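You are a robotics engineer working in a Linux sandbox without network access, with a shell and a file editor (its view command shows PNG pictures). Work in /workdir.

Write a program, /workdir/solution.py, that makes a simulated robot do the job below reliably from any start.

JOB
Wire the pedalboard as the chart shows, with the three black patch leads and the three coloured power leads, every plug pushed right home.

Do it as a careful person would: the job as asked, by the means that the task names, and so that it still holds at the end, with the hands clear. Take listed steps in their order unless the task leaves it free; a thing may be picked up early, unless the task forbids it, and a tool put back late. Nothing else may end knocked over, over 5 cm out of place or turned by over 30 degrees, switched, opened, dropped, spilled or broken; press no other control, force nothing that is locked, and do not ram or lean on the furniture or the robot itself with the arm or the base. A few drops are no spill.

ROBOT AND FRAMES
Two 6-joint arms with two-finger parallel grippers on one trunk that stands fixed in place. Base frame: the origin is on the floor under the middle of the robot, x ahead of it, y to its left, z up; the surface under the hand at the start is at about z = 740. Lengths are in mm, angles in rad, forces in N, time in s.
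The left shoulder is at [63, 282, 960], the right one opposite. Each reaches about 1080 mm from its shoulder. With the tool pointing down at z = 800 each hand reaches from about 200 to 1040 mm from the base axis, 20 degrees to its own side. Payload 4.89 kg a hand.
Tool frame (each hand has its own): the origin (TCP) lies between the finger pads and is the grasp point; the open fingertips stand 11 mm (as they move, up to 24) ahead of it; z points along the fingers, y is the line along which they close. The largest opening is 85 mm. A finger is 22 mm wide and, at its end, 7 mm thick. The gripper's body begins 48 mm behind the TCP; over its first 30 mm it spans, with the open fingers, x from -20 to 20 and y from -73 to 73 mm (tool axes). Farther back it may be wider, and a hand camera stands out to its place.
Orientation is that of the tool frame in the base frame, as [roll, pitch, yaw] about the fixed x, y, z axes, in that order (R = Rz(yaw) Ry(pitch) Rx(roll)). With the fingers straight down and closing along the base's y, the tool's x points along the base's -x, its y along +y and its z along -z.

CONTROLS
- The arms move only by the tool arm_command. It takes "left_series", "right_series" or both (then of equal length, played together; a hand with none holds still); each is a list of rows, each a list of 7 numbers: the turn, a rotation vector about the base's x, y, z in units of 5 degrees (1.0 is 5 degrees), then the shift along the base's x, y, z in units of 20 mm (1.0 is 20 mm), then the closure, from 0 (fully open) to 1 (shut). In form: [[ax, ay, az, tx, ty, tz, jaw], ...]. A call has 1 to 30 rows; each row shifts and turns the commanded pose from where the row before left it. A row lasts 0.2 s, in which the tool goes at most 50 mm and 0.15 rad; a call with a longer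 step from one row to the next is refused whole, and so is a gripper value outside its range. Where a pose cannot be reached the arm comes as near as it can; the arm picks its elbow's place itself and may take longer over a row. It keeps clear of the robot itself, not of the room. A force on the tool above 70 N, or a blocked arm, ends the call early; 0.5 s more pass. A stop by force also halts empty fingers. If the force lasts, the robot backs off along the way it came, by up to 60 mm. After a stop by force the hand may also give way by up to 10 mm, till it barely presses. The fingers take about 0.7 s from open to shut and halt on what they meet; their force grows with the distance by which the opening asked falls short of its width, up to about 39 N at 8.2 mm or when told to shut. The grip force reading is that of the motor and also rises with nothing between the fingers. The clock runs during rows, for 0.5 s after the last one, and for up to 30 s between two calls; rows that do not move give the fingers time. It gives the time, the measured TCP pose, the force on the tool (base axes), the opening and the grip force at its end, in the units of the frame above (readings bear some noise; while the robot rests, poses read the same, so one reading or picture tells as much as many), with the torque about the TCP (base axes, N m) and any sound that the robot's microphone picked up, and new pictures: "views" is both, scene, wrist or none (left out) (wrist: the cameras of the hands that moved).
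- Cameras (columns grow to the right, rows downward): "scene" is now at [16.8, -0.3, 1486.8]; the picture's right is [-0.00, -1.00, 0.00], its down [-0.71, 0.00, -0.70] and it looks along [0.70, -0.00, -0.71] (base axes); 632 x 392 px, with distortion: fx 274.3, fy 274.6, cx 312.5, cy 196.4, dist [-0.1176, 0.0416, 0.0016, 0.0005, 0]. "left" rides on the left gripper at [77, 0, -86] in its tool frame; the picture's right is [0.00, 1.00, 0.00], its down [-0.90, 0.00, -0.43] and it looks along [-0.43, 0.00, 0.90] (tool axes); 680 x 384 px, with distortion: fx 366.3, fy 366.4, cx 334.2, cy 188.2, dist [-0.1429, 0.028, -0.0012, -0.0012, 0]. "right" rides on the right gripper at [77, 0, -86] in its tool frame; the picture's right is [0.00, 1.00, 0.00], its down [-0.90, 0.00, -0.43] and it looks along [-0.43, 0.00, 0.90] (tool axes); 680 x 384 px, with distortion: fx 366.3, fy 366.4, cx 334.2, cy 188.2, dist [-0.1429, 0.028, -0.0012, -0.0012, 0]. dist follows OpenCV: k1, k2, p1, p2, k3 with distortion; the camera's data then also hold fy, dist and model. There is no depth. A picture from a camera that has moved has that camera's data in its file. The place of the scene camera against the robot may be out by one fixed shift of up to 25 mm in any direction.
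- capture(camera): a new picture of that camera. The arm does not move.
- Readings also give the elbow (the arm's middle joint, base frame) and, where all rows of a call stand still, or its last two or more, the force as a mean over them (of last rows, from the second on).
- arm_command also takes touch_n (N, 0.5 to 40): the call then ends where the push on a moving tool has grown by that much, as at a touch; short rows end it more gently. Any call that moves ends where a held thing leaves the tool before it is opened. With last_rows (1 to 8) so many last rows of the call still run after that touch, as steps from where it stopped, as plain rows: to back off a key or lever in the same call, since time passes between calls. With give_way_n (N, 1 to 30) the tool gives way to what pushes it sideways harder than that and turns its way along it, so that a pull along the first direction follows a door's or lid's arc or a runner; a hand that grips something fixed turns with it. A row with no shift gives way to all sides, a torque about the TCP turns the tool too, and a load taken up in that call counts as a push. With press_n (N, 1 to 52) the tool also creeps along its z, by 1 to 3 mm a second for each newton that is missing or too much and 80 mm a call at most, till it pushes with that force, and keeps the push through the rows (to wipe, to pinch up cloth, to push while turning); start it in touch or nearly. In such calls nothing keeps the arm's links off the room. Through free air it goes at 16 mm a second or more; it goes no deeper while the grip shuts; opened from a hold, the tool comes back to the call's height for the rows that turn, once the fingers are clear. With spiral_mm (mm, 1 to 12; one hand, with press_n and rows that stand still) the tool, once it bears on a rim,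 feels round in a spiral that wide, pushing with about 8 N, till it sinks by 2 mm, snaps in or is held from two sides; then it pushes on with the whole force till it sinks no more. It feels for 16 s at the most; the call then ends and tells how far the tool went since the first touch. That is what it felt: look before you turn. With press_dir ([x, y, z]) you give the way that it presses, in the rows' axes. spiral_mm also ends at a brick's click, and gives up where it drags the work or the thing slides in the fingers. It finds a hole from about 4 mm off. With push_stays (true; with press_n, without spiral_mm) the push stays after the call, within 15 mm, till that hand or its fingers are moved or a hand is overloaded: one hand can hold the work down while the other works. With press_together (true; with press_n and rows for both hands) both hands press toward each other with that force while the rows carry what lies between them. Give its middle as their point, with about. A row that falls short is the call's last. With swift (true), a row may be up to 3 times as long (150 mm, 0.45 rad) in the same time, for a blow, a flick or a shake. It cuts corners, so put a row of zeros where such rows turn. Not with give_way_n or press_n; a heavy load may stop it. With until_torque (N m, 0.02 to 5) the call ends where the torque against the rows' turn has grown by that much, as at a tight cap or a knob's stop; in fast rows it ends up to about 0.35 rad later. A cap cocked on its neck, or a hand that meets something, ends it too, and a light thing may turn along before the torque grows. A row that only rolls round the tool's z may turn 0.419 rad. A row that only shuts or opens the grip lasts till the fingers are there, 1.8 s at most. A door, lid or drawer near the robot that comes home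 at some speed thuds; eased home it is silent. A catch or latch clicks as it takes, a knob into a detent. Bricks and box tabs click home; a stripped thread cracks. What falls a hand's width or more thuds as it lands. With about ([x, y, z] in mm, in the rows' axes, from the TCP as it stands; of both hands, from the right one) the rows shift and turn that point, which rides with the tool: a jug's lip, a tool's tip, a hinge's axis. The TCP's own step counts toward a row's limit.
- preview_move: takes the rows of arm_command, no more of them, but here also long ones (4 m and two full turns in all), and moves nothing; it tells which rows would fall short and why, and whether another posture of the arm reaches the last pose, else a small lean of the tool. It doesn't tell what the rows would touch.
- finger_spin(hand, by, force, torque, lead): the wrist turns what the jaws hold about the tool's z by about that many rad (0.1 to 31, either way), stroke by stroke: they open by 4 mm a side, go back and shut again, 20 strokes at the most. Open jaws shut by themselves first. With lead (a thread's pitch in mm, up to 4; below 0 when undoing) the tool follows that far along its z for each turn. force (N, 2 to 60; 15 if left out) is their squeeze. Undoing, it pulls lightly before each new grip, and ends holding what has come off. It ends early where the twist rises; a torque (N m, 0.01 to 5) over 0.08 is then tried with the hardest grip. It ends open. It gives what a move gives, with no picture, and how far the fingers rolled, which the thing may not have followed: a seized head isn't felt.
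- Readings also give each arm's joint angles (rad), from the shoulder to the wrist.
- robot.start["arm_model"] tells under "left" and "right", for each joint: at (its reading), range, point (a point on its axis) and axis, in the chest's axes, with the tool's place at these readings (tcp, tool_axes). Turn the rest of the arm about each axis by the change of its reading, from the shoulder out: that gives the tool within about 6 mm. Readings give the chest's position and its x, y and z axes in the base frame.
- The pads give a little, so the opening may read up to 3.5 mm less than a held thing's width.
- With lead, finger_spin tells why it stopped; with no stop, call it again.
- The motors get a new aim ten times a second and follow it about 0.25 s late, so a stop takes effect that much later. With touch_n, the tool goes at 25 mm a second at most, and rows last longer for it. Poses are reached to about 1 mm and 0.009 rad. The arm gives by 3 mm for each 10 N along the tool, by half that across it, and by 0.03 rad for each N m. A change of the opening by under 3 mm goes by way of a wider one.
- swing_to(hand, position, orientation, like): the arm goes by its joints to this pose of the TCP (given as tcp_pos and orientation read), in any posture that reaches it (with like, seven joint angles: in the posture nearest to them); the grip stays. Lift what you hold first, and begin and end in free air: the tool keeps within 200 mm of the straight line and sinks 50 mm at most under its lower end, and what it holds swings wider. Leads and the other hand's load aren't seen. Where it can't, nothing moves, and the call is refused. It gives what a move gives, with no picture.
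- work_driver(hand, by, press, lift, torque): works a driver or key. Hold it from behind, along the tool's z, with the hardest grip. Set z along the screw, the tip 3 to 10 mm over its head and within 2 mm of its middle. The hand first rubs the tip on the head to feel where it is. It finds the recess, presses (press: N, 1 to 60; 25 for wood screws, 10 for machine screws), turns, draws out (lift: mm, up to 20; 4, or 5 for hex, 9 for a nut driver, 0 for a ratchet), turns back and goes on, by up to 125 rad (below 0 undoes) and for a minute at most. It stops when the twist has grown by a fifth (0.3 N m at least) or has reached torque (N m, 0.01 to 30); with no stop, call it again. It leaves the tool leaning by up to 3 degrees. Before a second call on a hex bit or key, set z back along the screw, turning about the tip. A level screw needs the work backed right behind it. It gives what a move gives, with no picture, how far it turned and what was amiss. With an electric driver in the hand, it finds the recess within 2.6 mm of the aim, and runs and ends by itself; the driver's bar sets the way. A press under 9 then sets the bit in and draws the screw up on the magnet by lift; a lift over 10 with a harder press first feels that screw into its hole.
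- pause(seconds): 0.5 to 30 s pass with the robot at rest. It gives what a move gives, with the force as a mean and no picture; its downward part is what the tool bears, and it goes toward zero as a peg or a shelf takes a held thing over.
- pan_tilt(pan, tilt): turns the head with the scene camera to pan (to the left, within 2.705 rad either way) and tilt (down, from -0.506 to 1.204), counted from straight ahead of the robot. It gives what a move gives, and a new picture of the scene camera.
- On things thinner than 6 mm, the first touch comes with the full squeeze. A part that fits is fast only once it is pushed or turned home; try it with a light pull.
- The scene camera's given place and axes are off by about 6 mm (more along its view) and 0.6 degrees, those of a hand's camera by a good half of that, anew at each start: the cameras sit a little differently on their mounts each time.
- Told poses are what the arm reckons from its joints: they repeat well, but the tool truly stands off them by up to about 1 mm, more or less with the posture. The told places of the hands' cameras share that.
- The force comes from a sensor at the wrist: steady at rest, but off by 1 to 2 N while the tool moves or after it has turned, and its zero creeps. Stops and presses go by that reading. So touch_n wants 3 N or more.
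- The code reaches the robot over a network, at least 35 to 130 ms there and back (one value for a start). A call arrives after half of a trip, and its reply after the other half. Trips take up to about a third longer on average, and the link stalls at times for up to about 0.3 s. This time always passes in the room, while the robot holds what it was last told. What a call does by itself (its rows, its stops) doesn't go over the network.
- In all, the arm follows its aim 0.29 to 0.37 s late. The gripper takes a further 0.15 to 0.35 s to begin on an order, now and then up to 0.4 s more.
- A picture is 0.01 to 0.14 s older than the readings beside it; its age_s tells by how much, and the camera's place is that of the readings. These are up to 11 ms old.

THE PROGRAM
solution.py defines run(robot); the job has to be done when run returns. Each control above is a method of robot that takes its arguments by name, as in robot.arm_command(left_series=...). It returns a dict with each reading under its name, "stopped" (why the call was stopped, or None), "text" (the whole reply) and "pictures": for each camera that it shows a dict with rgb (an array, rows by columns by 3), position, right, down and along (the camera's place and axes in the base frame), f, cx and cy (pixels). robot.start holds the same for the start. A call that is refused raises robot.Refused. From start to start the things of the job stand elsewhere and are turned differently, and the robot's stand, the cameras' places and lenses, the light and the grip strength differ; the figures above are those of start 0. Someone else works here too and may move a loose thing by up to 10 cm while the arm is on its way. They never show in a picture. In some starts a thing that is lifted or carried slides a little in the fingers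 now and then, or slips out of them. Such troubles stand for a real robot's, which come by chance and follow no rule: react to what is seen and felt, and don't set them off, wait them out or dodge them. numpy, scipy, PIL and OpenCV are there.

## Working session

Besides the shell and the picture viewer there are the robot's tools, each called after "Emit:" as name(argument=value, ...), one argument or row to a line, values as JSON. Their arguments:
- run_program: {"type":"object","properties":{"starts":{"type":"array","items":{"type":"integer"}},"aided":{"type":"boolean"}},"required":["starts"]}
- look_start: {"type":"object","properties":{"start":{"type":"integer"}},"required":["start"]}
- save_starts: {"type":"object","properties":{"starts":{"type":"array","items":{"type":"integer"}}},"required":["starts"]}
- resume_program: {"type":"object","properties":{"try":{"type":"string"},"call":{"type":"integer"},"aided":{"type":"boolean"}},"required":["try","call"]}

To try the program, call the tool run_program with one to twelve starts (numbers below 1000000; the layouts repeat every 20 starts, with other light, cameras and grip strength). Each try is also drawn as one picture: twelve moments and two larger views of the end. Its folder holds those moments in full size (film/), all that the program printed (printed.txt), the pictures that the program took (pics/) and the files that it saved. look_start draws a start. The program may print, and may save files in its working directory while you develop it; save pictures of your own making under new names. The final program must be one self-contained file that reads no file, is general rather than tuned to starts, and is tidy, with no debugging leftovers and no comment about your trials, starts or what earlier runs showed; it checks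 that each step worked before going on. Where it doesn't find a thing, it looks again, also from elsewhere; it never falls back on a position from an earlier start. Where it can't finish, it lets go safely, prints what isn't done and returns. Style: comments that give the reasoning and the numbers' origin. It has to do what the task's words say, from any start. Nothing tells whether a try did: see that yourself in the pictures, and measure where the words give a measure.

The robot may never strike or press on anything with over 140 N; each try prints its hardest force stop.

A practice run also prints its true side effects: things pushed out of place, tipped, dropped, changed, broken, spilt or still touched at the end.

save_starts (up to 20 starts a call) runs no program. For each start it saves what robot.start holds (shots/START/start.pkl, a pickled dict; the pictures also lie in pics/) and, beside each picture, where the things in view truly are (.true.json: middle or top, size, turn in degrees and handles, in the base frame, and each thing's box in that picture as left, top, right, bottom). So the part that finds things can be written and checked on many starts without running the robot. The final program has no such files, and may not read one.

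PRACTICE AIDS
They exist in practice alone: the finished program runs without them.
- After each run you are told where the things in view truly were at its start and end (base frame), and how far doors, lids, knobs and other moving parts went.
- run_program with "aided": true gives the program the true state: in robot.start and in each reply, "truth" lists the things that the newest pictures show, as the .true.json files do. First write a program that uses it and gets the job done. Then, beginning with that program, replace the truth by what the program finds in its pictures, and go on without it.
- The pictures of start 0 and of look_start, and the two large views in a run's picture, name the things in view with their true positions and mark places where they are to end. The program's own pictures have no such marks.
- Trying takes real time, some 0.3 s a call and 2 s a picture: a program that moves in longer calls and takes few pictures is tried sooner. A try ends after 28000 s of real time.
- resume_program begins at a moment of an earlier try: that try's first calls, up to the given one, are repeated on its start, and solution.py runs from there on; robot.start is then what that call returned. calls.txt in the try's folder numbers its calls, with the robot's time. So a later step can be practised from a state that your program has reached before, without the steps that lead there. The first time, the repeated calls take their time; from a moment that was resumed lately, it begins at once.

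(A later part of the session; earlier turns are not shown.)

Emit:
run_program(
  starts=[80,81,83,85,86,87,88,92,93,96,97,99],
)

```text
start 80: the program ran to its end; ended at 1462 s after 489 calls; force stops 0; side effects: none; picture: runs/020_start80/film.png
truly, at the start (base frame, mm): black patch lead middle [737.0, 255.0, 744.0]; patch plug middle [830.0, 273.0, 746.0], turned -90.0 degrees; patch plug middle [830.0, 239.0, 746.0], turned -89.0 degrees; black patch lead middle [735.0, 335.0, 744.0]; patch plug middle [829.0, 343.0, 746.0], turned -96.0 degrees; patch plug middle [826.0, 309.0, 746.0], turned -95.0 degrees; black patch lead middle [841.0, 367.0, 744.0]; patch plug middle [932.0, 383.0, 746.0], turned -86.0 degrees; patch plug middle [934.0, 350.0, 746.0], turned -85.0 degrees; green power lead middle [664.0, -316.0, 743.0]; green power plug middle [750.0, -292.0, 745.0], turned -85.0 degrees; green power plug middle [753.0, -325.0, 745.0], turned -85.0 degrees; blue power lead middle [851.0, -383.0, 742.0]; blue power plug middle [966.0, -352.0, 745.0], turned -83.0 degrees; blue power plug middle [970.0, -386.0, 745.0], turned -83.0 degrees; orange power lead middle [780.0, -434.0, 742.0]
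truly, at the end (base frame, mm): black patch lead middle [694.0, 115.0, 772.0]; patch plug middle [779.0, 83.0, 783.0], turned -95.0 degrees; patch plug middle [782.0, 128.0, 783.0], turned -94.0 degrees; black patch lead middle [674.0, -100.0, 770.0]; patch plug middle [766.0, -82.0, 783.0], turned -95.0 degrees; patch plug middle [763.0, -129.0, 783.0], turned -94.0 degrees; black patch lead middle [682.0, 12.0, 773.0]; patch plug middle [774.0, 23.0, 783.0], turned -94.0 degrees; patch plug middle [771.0, -22.0, 783.0], turned -94.0 degrees; green power lead middle [675.0, -99.0, 775.0]; green power plug middle [763.0, -52.0, 783.0], turned -94.0 degrees; green power plug middle [755.0, -160.0, 783.0], turned -95.0 degrees; blue power lead middle [668.0, -70.0, 765.0]; blue power plug middle [771.0, 53.0, 783.0], turned -94.0 degrees; blue power plug middle [753.0, -190.0, 783.0], turned -94.0 degrees; orange power lead middle [690.0, -28.0, 771.0]
POWER FUZZ: something keeps the fingers from closing round the plug
POWER FUZZ: the plug isn't where it was seen
Not done: FUZZ OUT

start 81: the program ran to its end; ended at 1082 s after 361 calls; force stops 0; side effects: none; picture: runs/020_start81/film.png
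truly, at the start (base frame, mm): black patch lead middle [737.0, 331.0, 744.0]; patch plug middle [829.0, 352.0, 746.0], turned -91.0 degrees; patch plug middle [829.0, 318.0, 746.0], turned -91.0 degrees; black patch lead middle [627.0, 398.0, 744.0]; patch plug middle [721.0, 392.0, 746.0], turned -104.0 degrees; patch plug middle [713.0, 359.0, 746.0], turned -104.0 degrees; black patch lead middle [567.0, 495.0, 744.0]; patch plug middle [660.0, 481.0, 746.0], turned -109.0 degrees; patch plug middle [649.0, 449.0, 746.0], turned -108.0 degrees; green power lead middle [625.0, -300.0, 744.0]; green power plug middle [709.0, -270.0, 745.0], turned -83.0 degrees; green power plug middle [715.0, -305.0, 745.0], turned -82.0 degrees; blue power lead middle [715.0, -275.0, 742.0]; blue power plug middle [836.0, -270.0, 745.0], turned -96.0 degrees; blue power plug middle [828.0, -303.0, 745.0], turned -95.0 degrees; orange power lead middle [782.0, -397.0, 742.0]
truly, at the end (base frame, mm): black patch lead middle [573.0, 31.0, 764.0]; patch plug middle [661.0, 57.0, 783.0], turned -91.0 degrees; patch plug middle [661.0, 11.0, 783.0], turned -90.0 degrees; black patch lead middle [570.0, 138.0, 773.0]; patch plug middle [662.0, 162.0, 783.0], turned -90.0 degrees; patch plug middle [662.0, 117.0, 783.0], turned -90.0 degrees; black patch lead middle [569.0, -73.0, 773.0]; patch plug middle [661.0, -48.0, 783.0], turned -90.0 degrees; patch plug middle [661.0, -95.0, 783.0], turned -90.0 degrees; green power lead middle [572.0, -74.0, 775.0]; green power plug middle [655.0, -19.0, 783.0], turned -90.0 degrees; green power plug middle [656.0, -127.0, 783.0], turned -90.0 degrees; blue power lead middle [591.0, -46.0, 780.0]; blue power plug middle [656.0, 86.0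, 783.0], turned 91.0 degrees; blue power plug middle [655.0, -157.0, 783.0], turned 90.0 degrees; orange power lead middle [586.0, -1.0, 764.0]
ECHO 9V: something keeps the fingers from closing round the plug
ECHO 9V: something keeps the fingers from closing round the plug
All twelve plugs are home.

start 83: the program ran to its end; ended at 1128 s after 364 calls; force stops 0; side effects: none; picture: runs/020_start83/film.png
truly, at the start (base frame, mm): black patch lead middle [665.0, 350.0, 744.0]; patch plug middle [753.0, 315.0, 746.0], turned -122.0 degrees; patch plug middle [735.0, 286.0, 746.0], turned -122.0 degrees; black patch lead middle [845.0, 416.0, 744.0]; patch plug middle [938.0, 404.0, 746.0], turned -108.0 degrees; patch plug middle [928.0, 372.0, 746.0], turned -108.0 degrees; black patch lead middle [818.0, 538.0, 744.0]; patch plug middle [907.0, 506.0, 746.0], turned -120.0 degrees; patch plug middle [890.0, 477.0, 746.0], turned -120.0 degrees; green power lead middle [668.0, -230.0, 744.0]; green power plug middle [762.0, -244.0, 745.0], turned -110.0 degrees; green power plug middle [731.0, -292.0, 745.0], turned -115.0 degrees; blue power lead middle [743.0, -253.0, 742.0]; blue power plug middle [870.0, -279.0, 745.0], turned -110.0 degrees; blue power plug middle [836.0, -303.0, 745.0], turned -93.0 degrees; orange power lead middle [857.0, -467.0, 742.0]
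truly, at the end (base frame, mm): black patch lead middle [710.0, -60.0, 768.0]; patch plug middle [801.0, -39.0, 783.0], turned -93.0 degrees; patch plug middle [799.0, -86.0, 783.0], turned -93.0 degrees; black patch lead middle [713.0, 46.0, 776.0]; patch plug middle [806.0, 66.0, 783.0], turned -93.0 degrees; patch plug middle [804.0, 21.0, 783.0], turned -93.0 degrees; black patch lead middle [719.0, 150.0, 773.0]; patch plug middle [811.0, 171.0, 783.0], turned -93.0 degrees; patch plug middle [809.0, 126.0, 783.0], turned -93.0 degrees; green power lead middle [716.0, -63.0, 785.0]; green power plug middle [792.0, -118.0, 783.0], turned 88.0 degrees; green power plug middle [798.0, -9.0, 783.0], turned -93.0 degrees; blue power lead middle [700.0, -21.0, 764.0]; blue power plug middle [803.0, 96.0, 783.0], turned -92.0 degrees; blue power plug middle [791.0, -148.0, 783.0], turned -93.0 degrees; orange power lead middle [707.0, 16.0, 770.0]
ECHO 9V: something keeps the fingers from closing round the plug
ECHO 9V: something keeps the fingers from closing round the plug
All twelve plugs are home.

start 85: the program ran to its end; ended at 963 s after 315 calls; force stops 0; side effects: none; picture: runs/020_start85/film.png
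truly, at the start (base frame, mm): black patch lead middle [514.0, 174.0, 744.0]; patch plug middle [599.0, 215.0, 746.0], turned -74.0 degrees; patch plug middle [608.0, 182.0, 746.0], turned -74.0 degrees; black patch lead middle [705.0, 337.0, 744.0]; patch plug middle [799.0, 336.0, 746.0], turned -101.0 degrees; patch plug middle [793.0, 302.0, 746.0], turned -101.0 degrees; black patch lead middle [573.0, 373.0, 744.0]; patch plug middle [658.0, 412.0, 746.0], turned -76.0 degrees; patch plug middle [667.0, 379.0, 746.0], turned -76.0 degrees; green power lead middle [563.0, -290.0, 743.0]; green power plug middle [652.0, -304.0, 745.0], turned -110.0 degrees; green power plug middle [640.0, -336.0, 745.0], turned -110.0 degrees; blue power lead middle [711.0, -375.0, 742.0]; blue power plug middle [828.0, -351.0, 745.0], turned -87.0 degrees; blue power plug middle [830.0, -385.0, 745.0], turned -87.0 degrees; orange power lead middle [760.0, -427.0, 742.0]
truly, at the end (base frame, mm): black patch lead middle [581.0, 79.0, 773.0]; patch plug middle [673.0, 105.0, 783.0], turned -89.0 degrees; patch plug middle [673.0, 60.0, 783.0], turned -89.0 degrees; black patch lead middle [582.0, -25.0, 775.0]; patch plug middle [674.0, 0.0, 783.0], turned -89.0 degrees; patch plug middle [675.0, -45.0, 783.0], turned -89.0 degrees; black patch lead middle [585.0, -132.0, 769.0]; patch plug middle [676.0, -105.0, 783.0], turned -89.0 degrees; patch plug middle [676.0, -152.0, 783.0], turned -89.0 degrees; green power lead middle [587.0, -132.0, 770.0]; green power plug middle [670.0, -75.0, 783.0], turned -89.0 degrees; green power plug middle [671.0, -184.0, 783.0], turned -89.0 degrees; blue power lead middle [573.0, -94.0, 766.0]; blue power plug middle [668.0, 30.0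, 783.0], turned -89.0 degrees; blue power plug middle [672.0, -214.0, 783.0], turned -89.0 degrees; orange power lead middle [565.0, -57.0, 767.0]
All twelve plugs are home.

start 86: the program ran to its end; ended at 2159 s after 754 calls; force stops 0; side effects: none; picture: runs/020_start86/film.png
truly, at the start (base frame, mm): black patch lead middle [653.0, 360.0, 744.0]; patch plug middle [746.0, 378.0, 746.0], turned -89.0 degrees; patch plug middle [746.0, 344.0, 746.0], turned -89.0 degrees; black patch lead middle [734.0, 456.0, 744.0]; patch plug middle [828.0, 451.0, 746.0], turned -104.0 degrees; patch plug middle [820.0, 417.0, 746.0], turned -104.0 degrees; black patch lead middle [685.0, 509.0, 744.0]; patch plug middle [770.0, 549.0, 746.0], turned -75.0 degrees; patch plug middle [779.0, 516.0, 746.0], turned -75.0 degrees; green power lead middle [691.0, -263.0, 742.0]; green power plug middle [759.0, -204.0, 745.0], turned -60.0 degrees; green power plug middle [776.0, -234.0, 745.0], turned -60.0 degrees; blue power lead middle [780.0, -245.0, 746.0]; blue power plug middle [897.0, -266.0, 745.0], turned -108.0 degrees; blue power plug middle [886.0, -298.0, 745.0], turned -108.0 degrees; orange power lead middle [630.0, -392.0, 742.0]
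truly, at the end (base frame, mm): black patch lead middle [615.0, 207.0, 771.0]; patch plug middle [701.0, 178.0, 783.0], turned -93.0 degrees; patch plug middle [703.0, 223.0, 783.0], turned -92.0 degrees; black patch lead middle [601.0, -8.0, 775.0]; patch plug middle [694.0, 13.0, 783.0], turned -93.0 degrees; patch plug middle [692.0, -34.0, 783.0], turned -92.0 degrees; black patch lead middle [606.0, 98.0, 771.0]; patch plug middle [698.0, 118.0, 783.0], turned -93.0 degrees; patch plug middle [696.0, 73.0, 783.0], turned -93.0 degrees; green power lead middle [654.0, -12.0, 811.0]; green power plug middle [689.0, 43.0, 783.0], turned 88.0 degrees; green power plug middle [684.0, -66.0, 783.0], turned 88.0 degrees; blue power lead middle [590.0, 29.0, 764.0]; blue power plug middle [694.0, 148.0, 783.0], turned -91.0 degrees; blue power plug middle [684.0, -96.0, 783.0], turned -93.0 degrees; orange power lead middle [607.0, 56.0, 771.0]
POWER ECHO: the plug doesn't go in
POWER ECHO: something keeps the fingers from closing round the plug
POWER ECHO: something keeps the fingers from closing round the plug
POWER ECHO: something keeps the fingers from closing round the plug
ECHO 9V: the plug isn't where it was seen
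ECHO 9V: the plug isn't where it was seen
ECHO 9V: the plug isn't where it was seen
ECHO 9V: the plug isn't where it was seen
ECHO 9V: something keeps the fingers from closing round the plug
ECHO 9V: the cable isn't where it was seen
FUZZ 9V: something keeps the fingers from closing round the plug
ECHO 9V: the plug isn't where it was seen
ECHO 9V: the plug isn't where it was seen
POWER ECHO: the cable isn't where it was seen
POWER ECHO: something keeps the fingers from closing round the plug
POWER ECHO: the plug isn't where it was seen
POWER ECHO: the plug isn't where it was seen
POWER ECHO: the plug isn't where it was seen
POWER ECHO: the plug isn't where it was seen
POWER ECHO: the fingers shut on nothing
POWER ECHO: the plug isn't where it was seen
POWER ECHO: the fingers shut on nothing
POWER ECHO: the plug isn't where it was seen
POWER ECHO: the fingers shut on nothing
Not done: ECHO OUT

start 87: the program ran to its end; ended at 1372 s after 468 calls; force stops 0; side effects: none; picture: runs/020_start87/film.png
truly, at the start (base frame, mm): black patch lead middle [720.0, 312.0, 744.0]; patch plug middle [813.0, 327.0, 746.0], turned -91.0 degrees; patch plug middle [812.0, 293.0, 746.0], turned -91.0 degrees; black patch lead middle [842.0, 431.0, 747.0]; patch plug middle [928.0, 394.0, 747.0], turned -125.0 degrees; patch plug middle [912.0, 367.0, 747.0], turned -122.0 degrees; black patch lead middle [868.0, 443.0, 745.0]; patch plug middle [960.0, 469.0, 746.0], turned -63.0 degrees; green power lead middle [683.0, -287.0, 743.0]; green power plug middle [769.0, -261.0, 745.0], turned -84.0 degrees; green power plug middle [772.0, -295.0, 745.0], turned -84.0 degrees; blue power lead middle [840.0, -353.0, 742.0]; blue power plug middle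 [927.0, -271.0, 745.0], turned -55.0 degrees; blue power plug middle [946.0, -298.0, 745.0], turned -55.0 degrees; orange power lead middle [895.0, -306.0, 743.0]; orange power plug middle [1034.0, -298.0, 745.0], turned -93.0 degrees
truly, at the end (base frame, mm): black patch lead middle [706.0, 61.0, 768.0]; patch plug middle [788.0, 27.0, 783.0], turned -97.0 degrees; patch plug middle [793.0, 71.0, 783.0], turned -96.0 degrees; black patch lead middle [690.0, -44.0, 769.0]; patch plug middle [782.0, -33.0, 783.0], turned -97.0 degrees; patch plug middle [776.0, -80.0, 783.0], turned -96.0 degrees; black patch lead middle [711.0, 163.0, 781.0]; patch plug middle [800.0, 131.0, 783.0], turned 83.0 degrees; patch plug middle [805.0, 176.0, 783.0], turned 84.0 degrees; green power lead middle [692.0, -47.0, 765.0]; green power plug middle [780.0, -3.0, 783.0], turned -96.0 degrees; green power plug middle [768.0, -111.0, 783.0], turned -97.0 degrees; blue power lead middle [747.0, -9.0, 766.0]; blue power plug middle [792.0, 102.0, 783.0], turned 84.0 degrees; blue power plug middle [764.0, -141.0, 783.0], turned -96.0 degrees; orange power lead middle [679.0, 38.0, 759.0]
FUZZ OUT: the cable isn't where it was seen
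FUZZ OUT: the cable isn't where it was seen
FUZZ OUT: the cable isn't where it was seen
FUZZ OUT: the fingers shut on nothing
FUZZ OUT: the cable isn't where it was seen
FUZZ OUT: the cable isn't where it was seen
CHORUS 9V: something keeps the fingers from closing round the plug
All twelve plugs are home.

start 88: the program ran to its end; ended at 1598 s after 521 calls; force stops 0; side effects: none; picture: runs/020_start88/film.png
truly, at the start (base frame, mm): black patch lead middle [608.0, 317.0, 744.0]; patch plug middle [701.0, 332.0, 746.0], turned -91.0 degrees; patch plug middle [700.0, 298.0, 746.0], turned -91.0 degrees; black patch lead middle [510.0, 380.0, 744.0]; patch plug middle [604.0, 390.0, 746.0], turned -94.0 degrees; patch plug middle [601.0, 356.0, 746.0], turned -94.0 degrees; black patch lead middle [695.0, 366.0, 744.0]; patch plug middle [768.0, 422.0, 746.0], turned -57.0 degrees; patch plug middle [787.0, 393.0, 746.0], turned -56.0 degrees; green power lead middle [565.0, -264.0, 743.0]; green power plug middle [655.0, -264.0, 745.0], turned -101.0 degrees; green power plug middle [648.0, -297.0, 745.0], turned -100.0 degrees; blue power lead middle [606.0, -363.0, 742.0]; blue power plug middle [720.0, -326.0, 745.0], turned -80.0 degrees; blue power plug middle [726.0, -359.0, 745.0], turned -80.0 degrees; orange power lead middle [798.0, -251.0, 743.0]
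truly, at the end (base frame, mm): black patch lead middle [553.0, 157.0, 775.0]; patch plug middle [636.0, 121.0, 783.0], turned -99.0 degrees; patch plug middle [642.0, 165.0, 783.0], turned -98.0 degrees; black patch lead middle [516.0, -52.0, 771.0]; patch plug middle [610.0, -42.0, 783.0], turned -99.0 degrees; patch plug middle [603.0, -88.0, 783.0], turned -99.0 degrees; black patch lead middle [532.0, 49.0, 776.0]; patch plug middle [626.0, 62.0, 783.0], turned -99.0 degrees; patch plug middle [619.0, 17.0, 783.0], turned -99.0 degrees; green power lead middle [519.0, -53.0, 771.0]; green power plug middle [610.0, -12.0, 783.0], turned -98.0 degrees; green power plug middle [593.0, -119.0, 783.0], turned -99.0 degrees; blue power lead middle [546.0, -25.0, 787.0]; blue power plug middle [626.0, 92.0, 783.0], turned -98.0 degrees; blue power plug middle [588.0, -149.0, 783.0], turned -99.0 degrees; orange power lead middle [549.0, -7.0, 776.0]
FUZZ 9V: something holds the plug back from its socket
FUZZ 9V: something keeps the fingers from closing round the plug
POWER FUZZ: the plug isn't where it was seen
POWER FUZZ: the plug isn't where it was seen
POWER FUZZ: the plug isn't where it was seen
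POWER FUZZ: the fingers shut on nothing
All twelve plugs are home.

start 92: the program ran to its end; ended at 1120 s after 369 calls; force stops 0; side effects: none; picture: runs/020_start92/film.png
truly, at the start (base frame, mm): black patch lead middle [632.0, 258.0, 744.0]; patch plug middle [726.0, 269.0, 746.0], turned -94.0 degrees; patch plug middle [724.0, 235.0, 746.0], turned -94.0 degrees; black patch lead middle [828.0, 377.0, 744.0]; patch plug middle [913.0, 337.0, 746.0], turned -125.0 degrees; patch plug middle [894.0, 309.0, 746.0], turned -125.0 degrees; black patch lead middle [658.0, 435.0, 744.0]; patch plug middle [751.0, 451.0, 746.0], turned -91.0 degrees; patch plug middle [750.0, 417.0, 746.0], turned -91.0 degrees; green power lead middle [667.0, -340.0, 743.0]; green power plug middle [753.0, -312.0, 745.0], turned -83.0 degrees; green power plug middle [757.0, -346.0, 745.0], turned -83.0 degrees; blue power lead middle [752.0, -387.0, 742.0]; blue power plug middle [844.0, -311.0, 745.0], turned -59.0 degrees; blue power plug middle [862.0, -340.0, 745.0], turned -59.0 degrees; orange power lead middle [937.0, -393.0, 742.0]
truly, at the end (base frame, mm): black patch lead middle [674.0, 90.0, 774.0]; patch plug middle [767.0, 109.0, 783.0], turned -94.0 degrees; patch plug middle [764.0, 64.0, 783.0], turned -93.0 degrees; black patch lead middle [668.0, -15.0, 775.0]; patch plug middle [761.0, 4.0, 783.0], turned -94.0 degrees; patch plug middle [758.0, -40.0, 783.0], turned -93.0 degrees; black patch lead middle [662.0, -120.0, 771.0]; patch plug middle [755.0, -100.0, 783.0], turned -94.0 degrees; patch plug middle [752.0, -147.0, 783.0], turned -93.0 degrees; green power lead middle [664.0, -121.0, 773.0]; green power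 plug middle [745.0, -179.0, 783.0], turned 87.0 degrees; green power plug middle [751.0, -70.0, 783.0], turned 87.0 degrees; blue power lead middle [678.0, -96.0, 782.0]; blue power plug middle [757.0, 35.0, 783.0], turned 87.0 degrees; blue power plug middle [743.0, -209.0, 783.0], turned -94.0 degrees; orange power lead middle [654.0, -52.0, 764.0]
ECHO 9V: something keeps the fingers from closing round the plug
ECHO 9V: the fingers shut on nothing
All twelve plugs are home.

start 93: the program ran to its end; ended at 1089 s after 345 calls; force stops 0; side effects: none; picture: runs/020_start93/film.png
truly, at the start (base frame, mm): black patch lead middle [496.0, 298.0, 744.0]; patch plug middle [586.0, 326.0, 746.0], turned -83.0 degrees; patch plug middle [590.0, 292.0, 746.0], turned -83.0 degrees; black patch lead middle [612.0, 365.0, 744.0]; patch plug middle [701.0, 336.0, 746.0], turned -119.0 degrees; patch plug middle [685.0, 306.0, 746.0], turned -119.0 degrees; black patch lead middle [608.0, 524.0, 744.0]; patch plug middle [701.0, 509.0, 746.0], turned -109.0 degrees; patch plug middle [690.0, 477.0, 746.0], turned -109.0 degrees; green power lead middle [671.0, -296.0, 742.0]; green power plug middle [745.0, -262.0, 745.0], turned -60.0 degrees; green power plug middle [762.0, -291.0, 745.0], turned -60.0 degrees; blue power lead middle [516.0, -357.0, 742.0]; blue power plug middle [630.0, -321.0, 745.0], turned -81.0 degrees; blue power plug middle [635.0, -355.0, 745.0], turned -81.0 degrees; orange power lead middle [634.0, -402.0, 742.0]
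truly, at the end (base frame, mm): black patch lead middle [457.0, 52.0, 771.0]; patch plug middle [543.0, 25.0, 783.0], turned -91.0 degrees; patch plug middle [543.0, 70.0, 783.0], turned -90.0 degrees; black patch lead middle [457.0, 156.0, 771.0]; patch plug middle [544.0, 130.0, 783.0], turned -91.0 degrees; patch plug middle [544.0, 175.0, 783.0], turned -90.0 degrees; black patch lead middle [452.0, -60.0, 770.0]; patch plug middle [543.0, -35.0, 783.0], turned -90.0 degrees; patch plug middle [543.0, -82.0, 783.0], turned -90.0 degrees; green power lead middle [456.0, -50.0, 771.0]; green power plug middle [538.0, -5.0, 783.0], turned -90.0 degrees; green power plug middle [537.0, -114.0, 783.0], turned -91.0 degrees; blue power lead middle [448.0, -30.0, 764.0]; blue power plug middle [538.0, 100.0, 783.0], turned -90.0 degrees; blue power plug middle [537.0, -144.0, 783.0], turned -91.0 degrees; orange power lead middle [461.0, 6.0, 776.0]
CHORUS 9V: something keeps the fingers from closing round the plug
CHORUS 9V: something keeps the fingers from closing round the plug
All twelve plugs are home.

start 96: the program ran to its end; ended at 1060 s after 361 calls; force stops 0; side effects: none; picture: runs/020_start96/film.png
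truly, at the start (base frame, mm): black patch lead middle [635.0, 266.0, 744.0]; patch plug middle [728.0, 277.0, 746.0], turned -93.0 degrees; patch plug middle [726.0, 244.0, 746.0], turned -93.0 degrees; black patch lead middle [535.0, 291.0, 747.0]; patch plug middle [613.0, 335.0, 747.0], turned 128.0 degrees; patch plug middle [625.0, 304.0, 748.0], turned 92.0 degrees; black patch lead middle [590.0, 404.0, 744.0]; patch plug middle [676.0, 446.0, 746.0], turned -73.0 degrees; patch plug middle [682.0, 414.0, 746.0], turned -73.0 degrees; green power lead middle [769.0, -299.0, 743.0]; green power plug middle [858.0, -308.0, 745.0], turned -107.0 degrees; green power plug middle [848.0, -341.0, 745.0], turned -106.0 degrees; blue power lead middle [604.0, -353.0, 743.0]; blue power plug middle [720.0, -321.0, 745.0], turned -81.0 degrees; blue power plug middle [723.0, -365.0, 745.0], turned -95.0 degrees; orange power lead middle [770.0, -374.0, 742.0]
truly, at the end (base frame, mm): black patch lead middle [565.0, -18.0, 766.0]; patch plug middle [650.0, -35.0, 783.0], turned -88.0 degrees; patch plug middle [648.0, 10.0, 783.0], turned -87.0 degrees; black patch lead middle [555.0, 97.0, 773.0]; patch plug middle [643.0, 115.0, 783.0], turned -88.0 degrees; patch plug middle [645.0, 70.0, 783.0], turned 92.0 degrees; black patch lead middle [563.0, -124.0, 769.0]; patch plug middle [653.0, -95.0, 783.0], turned -88.0 degrees; patch plug middle [655.0, -142.0, 783.0], turned -88.0 degrees; green power lead middle [565.0, -120.0, 773.0]; green power plug middle [646.0, -65.0, 783.0], turned -87.0 degrees; green power plug middle [651.0, -174.0, 783.0], turned -87.0 degrees; blue power lead middle [548.0, -87.0, 767.0]; blue power plug middle [641.0, 40.0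, 783.0], turned -87.0 degrees; blue power plug middle [652.0, -204.0, 783.0], turned -88.0 degrees; orange power lead middle [547.0, -47.0, 773.0]
CHORUS 9V: something keeps the fingers from closing round the plug
CHORUS 9V: something keeps the fingers from closing round the plug
All twelve plugs are home.

start 97: the program ran to its end; ended at 970 s after 322 calls; force stops 0; side effects: none; picture: runs/020_start97/film.png
truly, at the start (base frame, mm): black patch lead middle [627.0, 262.0, 744.0]; patch plug middle [719.0, 280.0, 746.0], turned -90.0 degrees; patch plug middle [719.0, 246.0, 746.0], turned -90.0 degrees; black patch lead middle [624.0, 330.0, 744.0]; patch plug middle [717.0, 346.0, 746.0], turned -91.0 degrees; patch plug middle [717.0, 312.0, 746.0], turned -91.0 degrees; black patch lead middle [587.0, 393.0, 744.0]; patch plug middle [666.0, 445.0, 746.0], turned -67.0 degrees; patch plug middle [679.0, 414.0, 746.0], turned -67.0 degrees; green power lead middle [605.0, -300.0, 743.0]; green power plug middle [695.0, -298.0, 745.0], turned -99.0 degrees; green power plug middle [689.0, -331.0, 745.0], turned -99.0 degrees; blue power lead middle [680.0, -355.0, 743.0]; blue power plug middle [795.0, -317.0, 745.0], turned -99.0 degrees; blue power plug middle [789.0, -351.0, 745.0], turned -99.0 degrees; orange power lead middle [794.0, -402.0, 742.0]
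truly, at the end (base frame, mm): black patch lead middle [563.0, 94.0, 771.0]; patch plug middle [651.0, 75.0, 783.0], turned -86.0 degrees; patch plug middle [648.0, 120.0, 783.0], turned -85.0 degrees; black patch lead middle [567.0, -16.0, 772.0]; patch plug middle [656.0, 15.0, 783.0], turned -86.0 degrees; patch plug middle [660.0, -29.0, 783.0], turned -85.0 degrees; black patch lead middle [576.0, -122.0, 771.0]; patch plug middle [665.0, -89.0, 783.0], turned -86.0 degrees; patch plug middle [668.0, -136.0, 783.0], turned -86.0 degrees; green power lead middle [577.0, -120.0, 776.0]; green power plug middle [657.0, -60.0, 783.0], turned -85.0 degrees; green power plug middle [666.0, -168.0, 783.0], turned -86.0 degrees; blue power lead middle [563.0, -89.0, 767.0]; blue power plug middle [649.0, 45.0, 783.0], turned -85.0 degrees; blue power plug middle [668.0, -198.0, 783.0], turned -86.0 degrees; orange power lead middle [551.0, -48.0, 766.0]
ECHO 9V: something keeps the fingers from closing round the plug
All twelve plugs are home.

start 99: the program ran to its end; ended at 911 s after 307 calls; force stops 0; side effects: none; picture: runs/020_start99/film.png
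truly, at the start (base frame, mm): black patch lead middle [532.0, 303.0, 744.0]; patch plug middle [621.0, 274.0, 746.0], turned -118.0 degrees; patch plug middle [605.0, 244.0, 746.0], turned -118.0 degrees; black patch lead middle [606.0, 361.0, 744.0]; patch plug middle [697.0, 387.0, 746.0], turned -85.0 degrees; patch plug middle [700.0, 353.0, 746.0], turned -85.0 degrees; black patch lead middle [689.0, 476.0, 744.0]; patch plug middle [783.0, 472.0, 746.0], turned -102.0 degrees; patch plug middle [776.0, 439.0, 746.0], turned -102.0 degrees; green power lead middle [575.0, -253.0, 745.0]; green power plug middle [623.0, -180.0, 745.0], turned -49.0 degrees; green power plug middle [659.0, -210.0, 745.0], turned -56.0 degrees; blue power lead middle [592.0, -297.0, 742.0]; blue power plug middle [710.0, -319.0, 745.0], turned -105.0 degrees; blue power plug middle [698.0, -350.0, 745.0], turned -109.0 degrees; orange power lead middle [667.0, -487.0, 742.0]
truly, at the end (base frame, mm): black patch lead middle [607.0, -62.0, 772.0]; patch plug middle [699.0, -36.0, 783.0], turned -89.0 degrees; patch plug middle [699.0, -83.0, 783.0], turned -89.0 degrees; black patch lead middle [606.0, 43.0, 774.0]; patch plug middle [697.0, 69.0, 783.0], turned -89.0 degrees; patch plug middle [698.0, 24.0, 783.0], turned -89.0 degrees; black patch lead middle [604.0, 148.0, 774.0]; patch plug middle [695.0, 174.0, 783.0], turned -89.0 degrees; patch plug middle [696.0, 129.0, 783.0], turned -89.0 degrees; green power lead middle [617.0, -63.0, 781.0]; green power plug middle [694.0, -115.0, 783.0], turned -89.0 degrees; green power plug middle [693.0, -6.0, 783.0], turned -89.0 degrees; blue power lead middle [596.0, -25.0, 761.0]; blue power plug middle [691.0, 98.0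, 783.0], turned -88.0 degrees; blue power plug middle [695.0, -145.0, 783.0], turned -89.0 degrees; orange power lead middle [626.0, 4.0, 783.0]
All twelve plugs are home.
```

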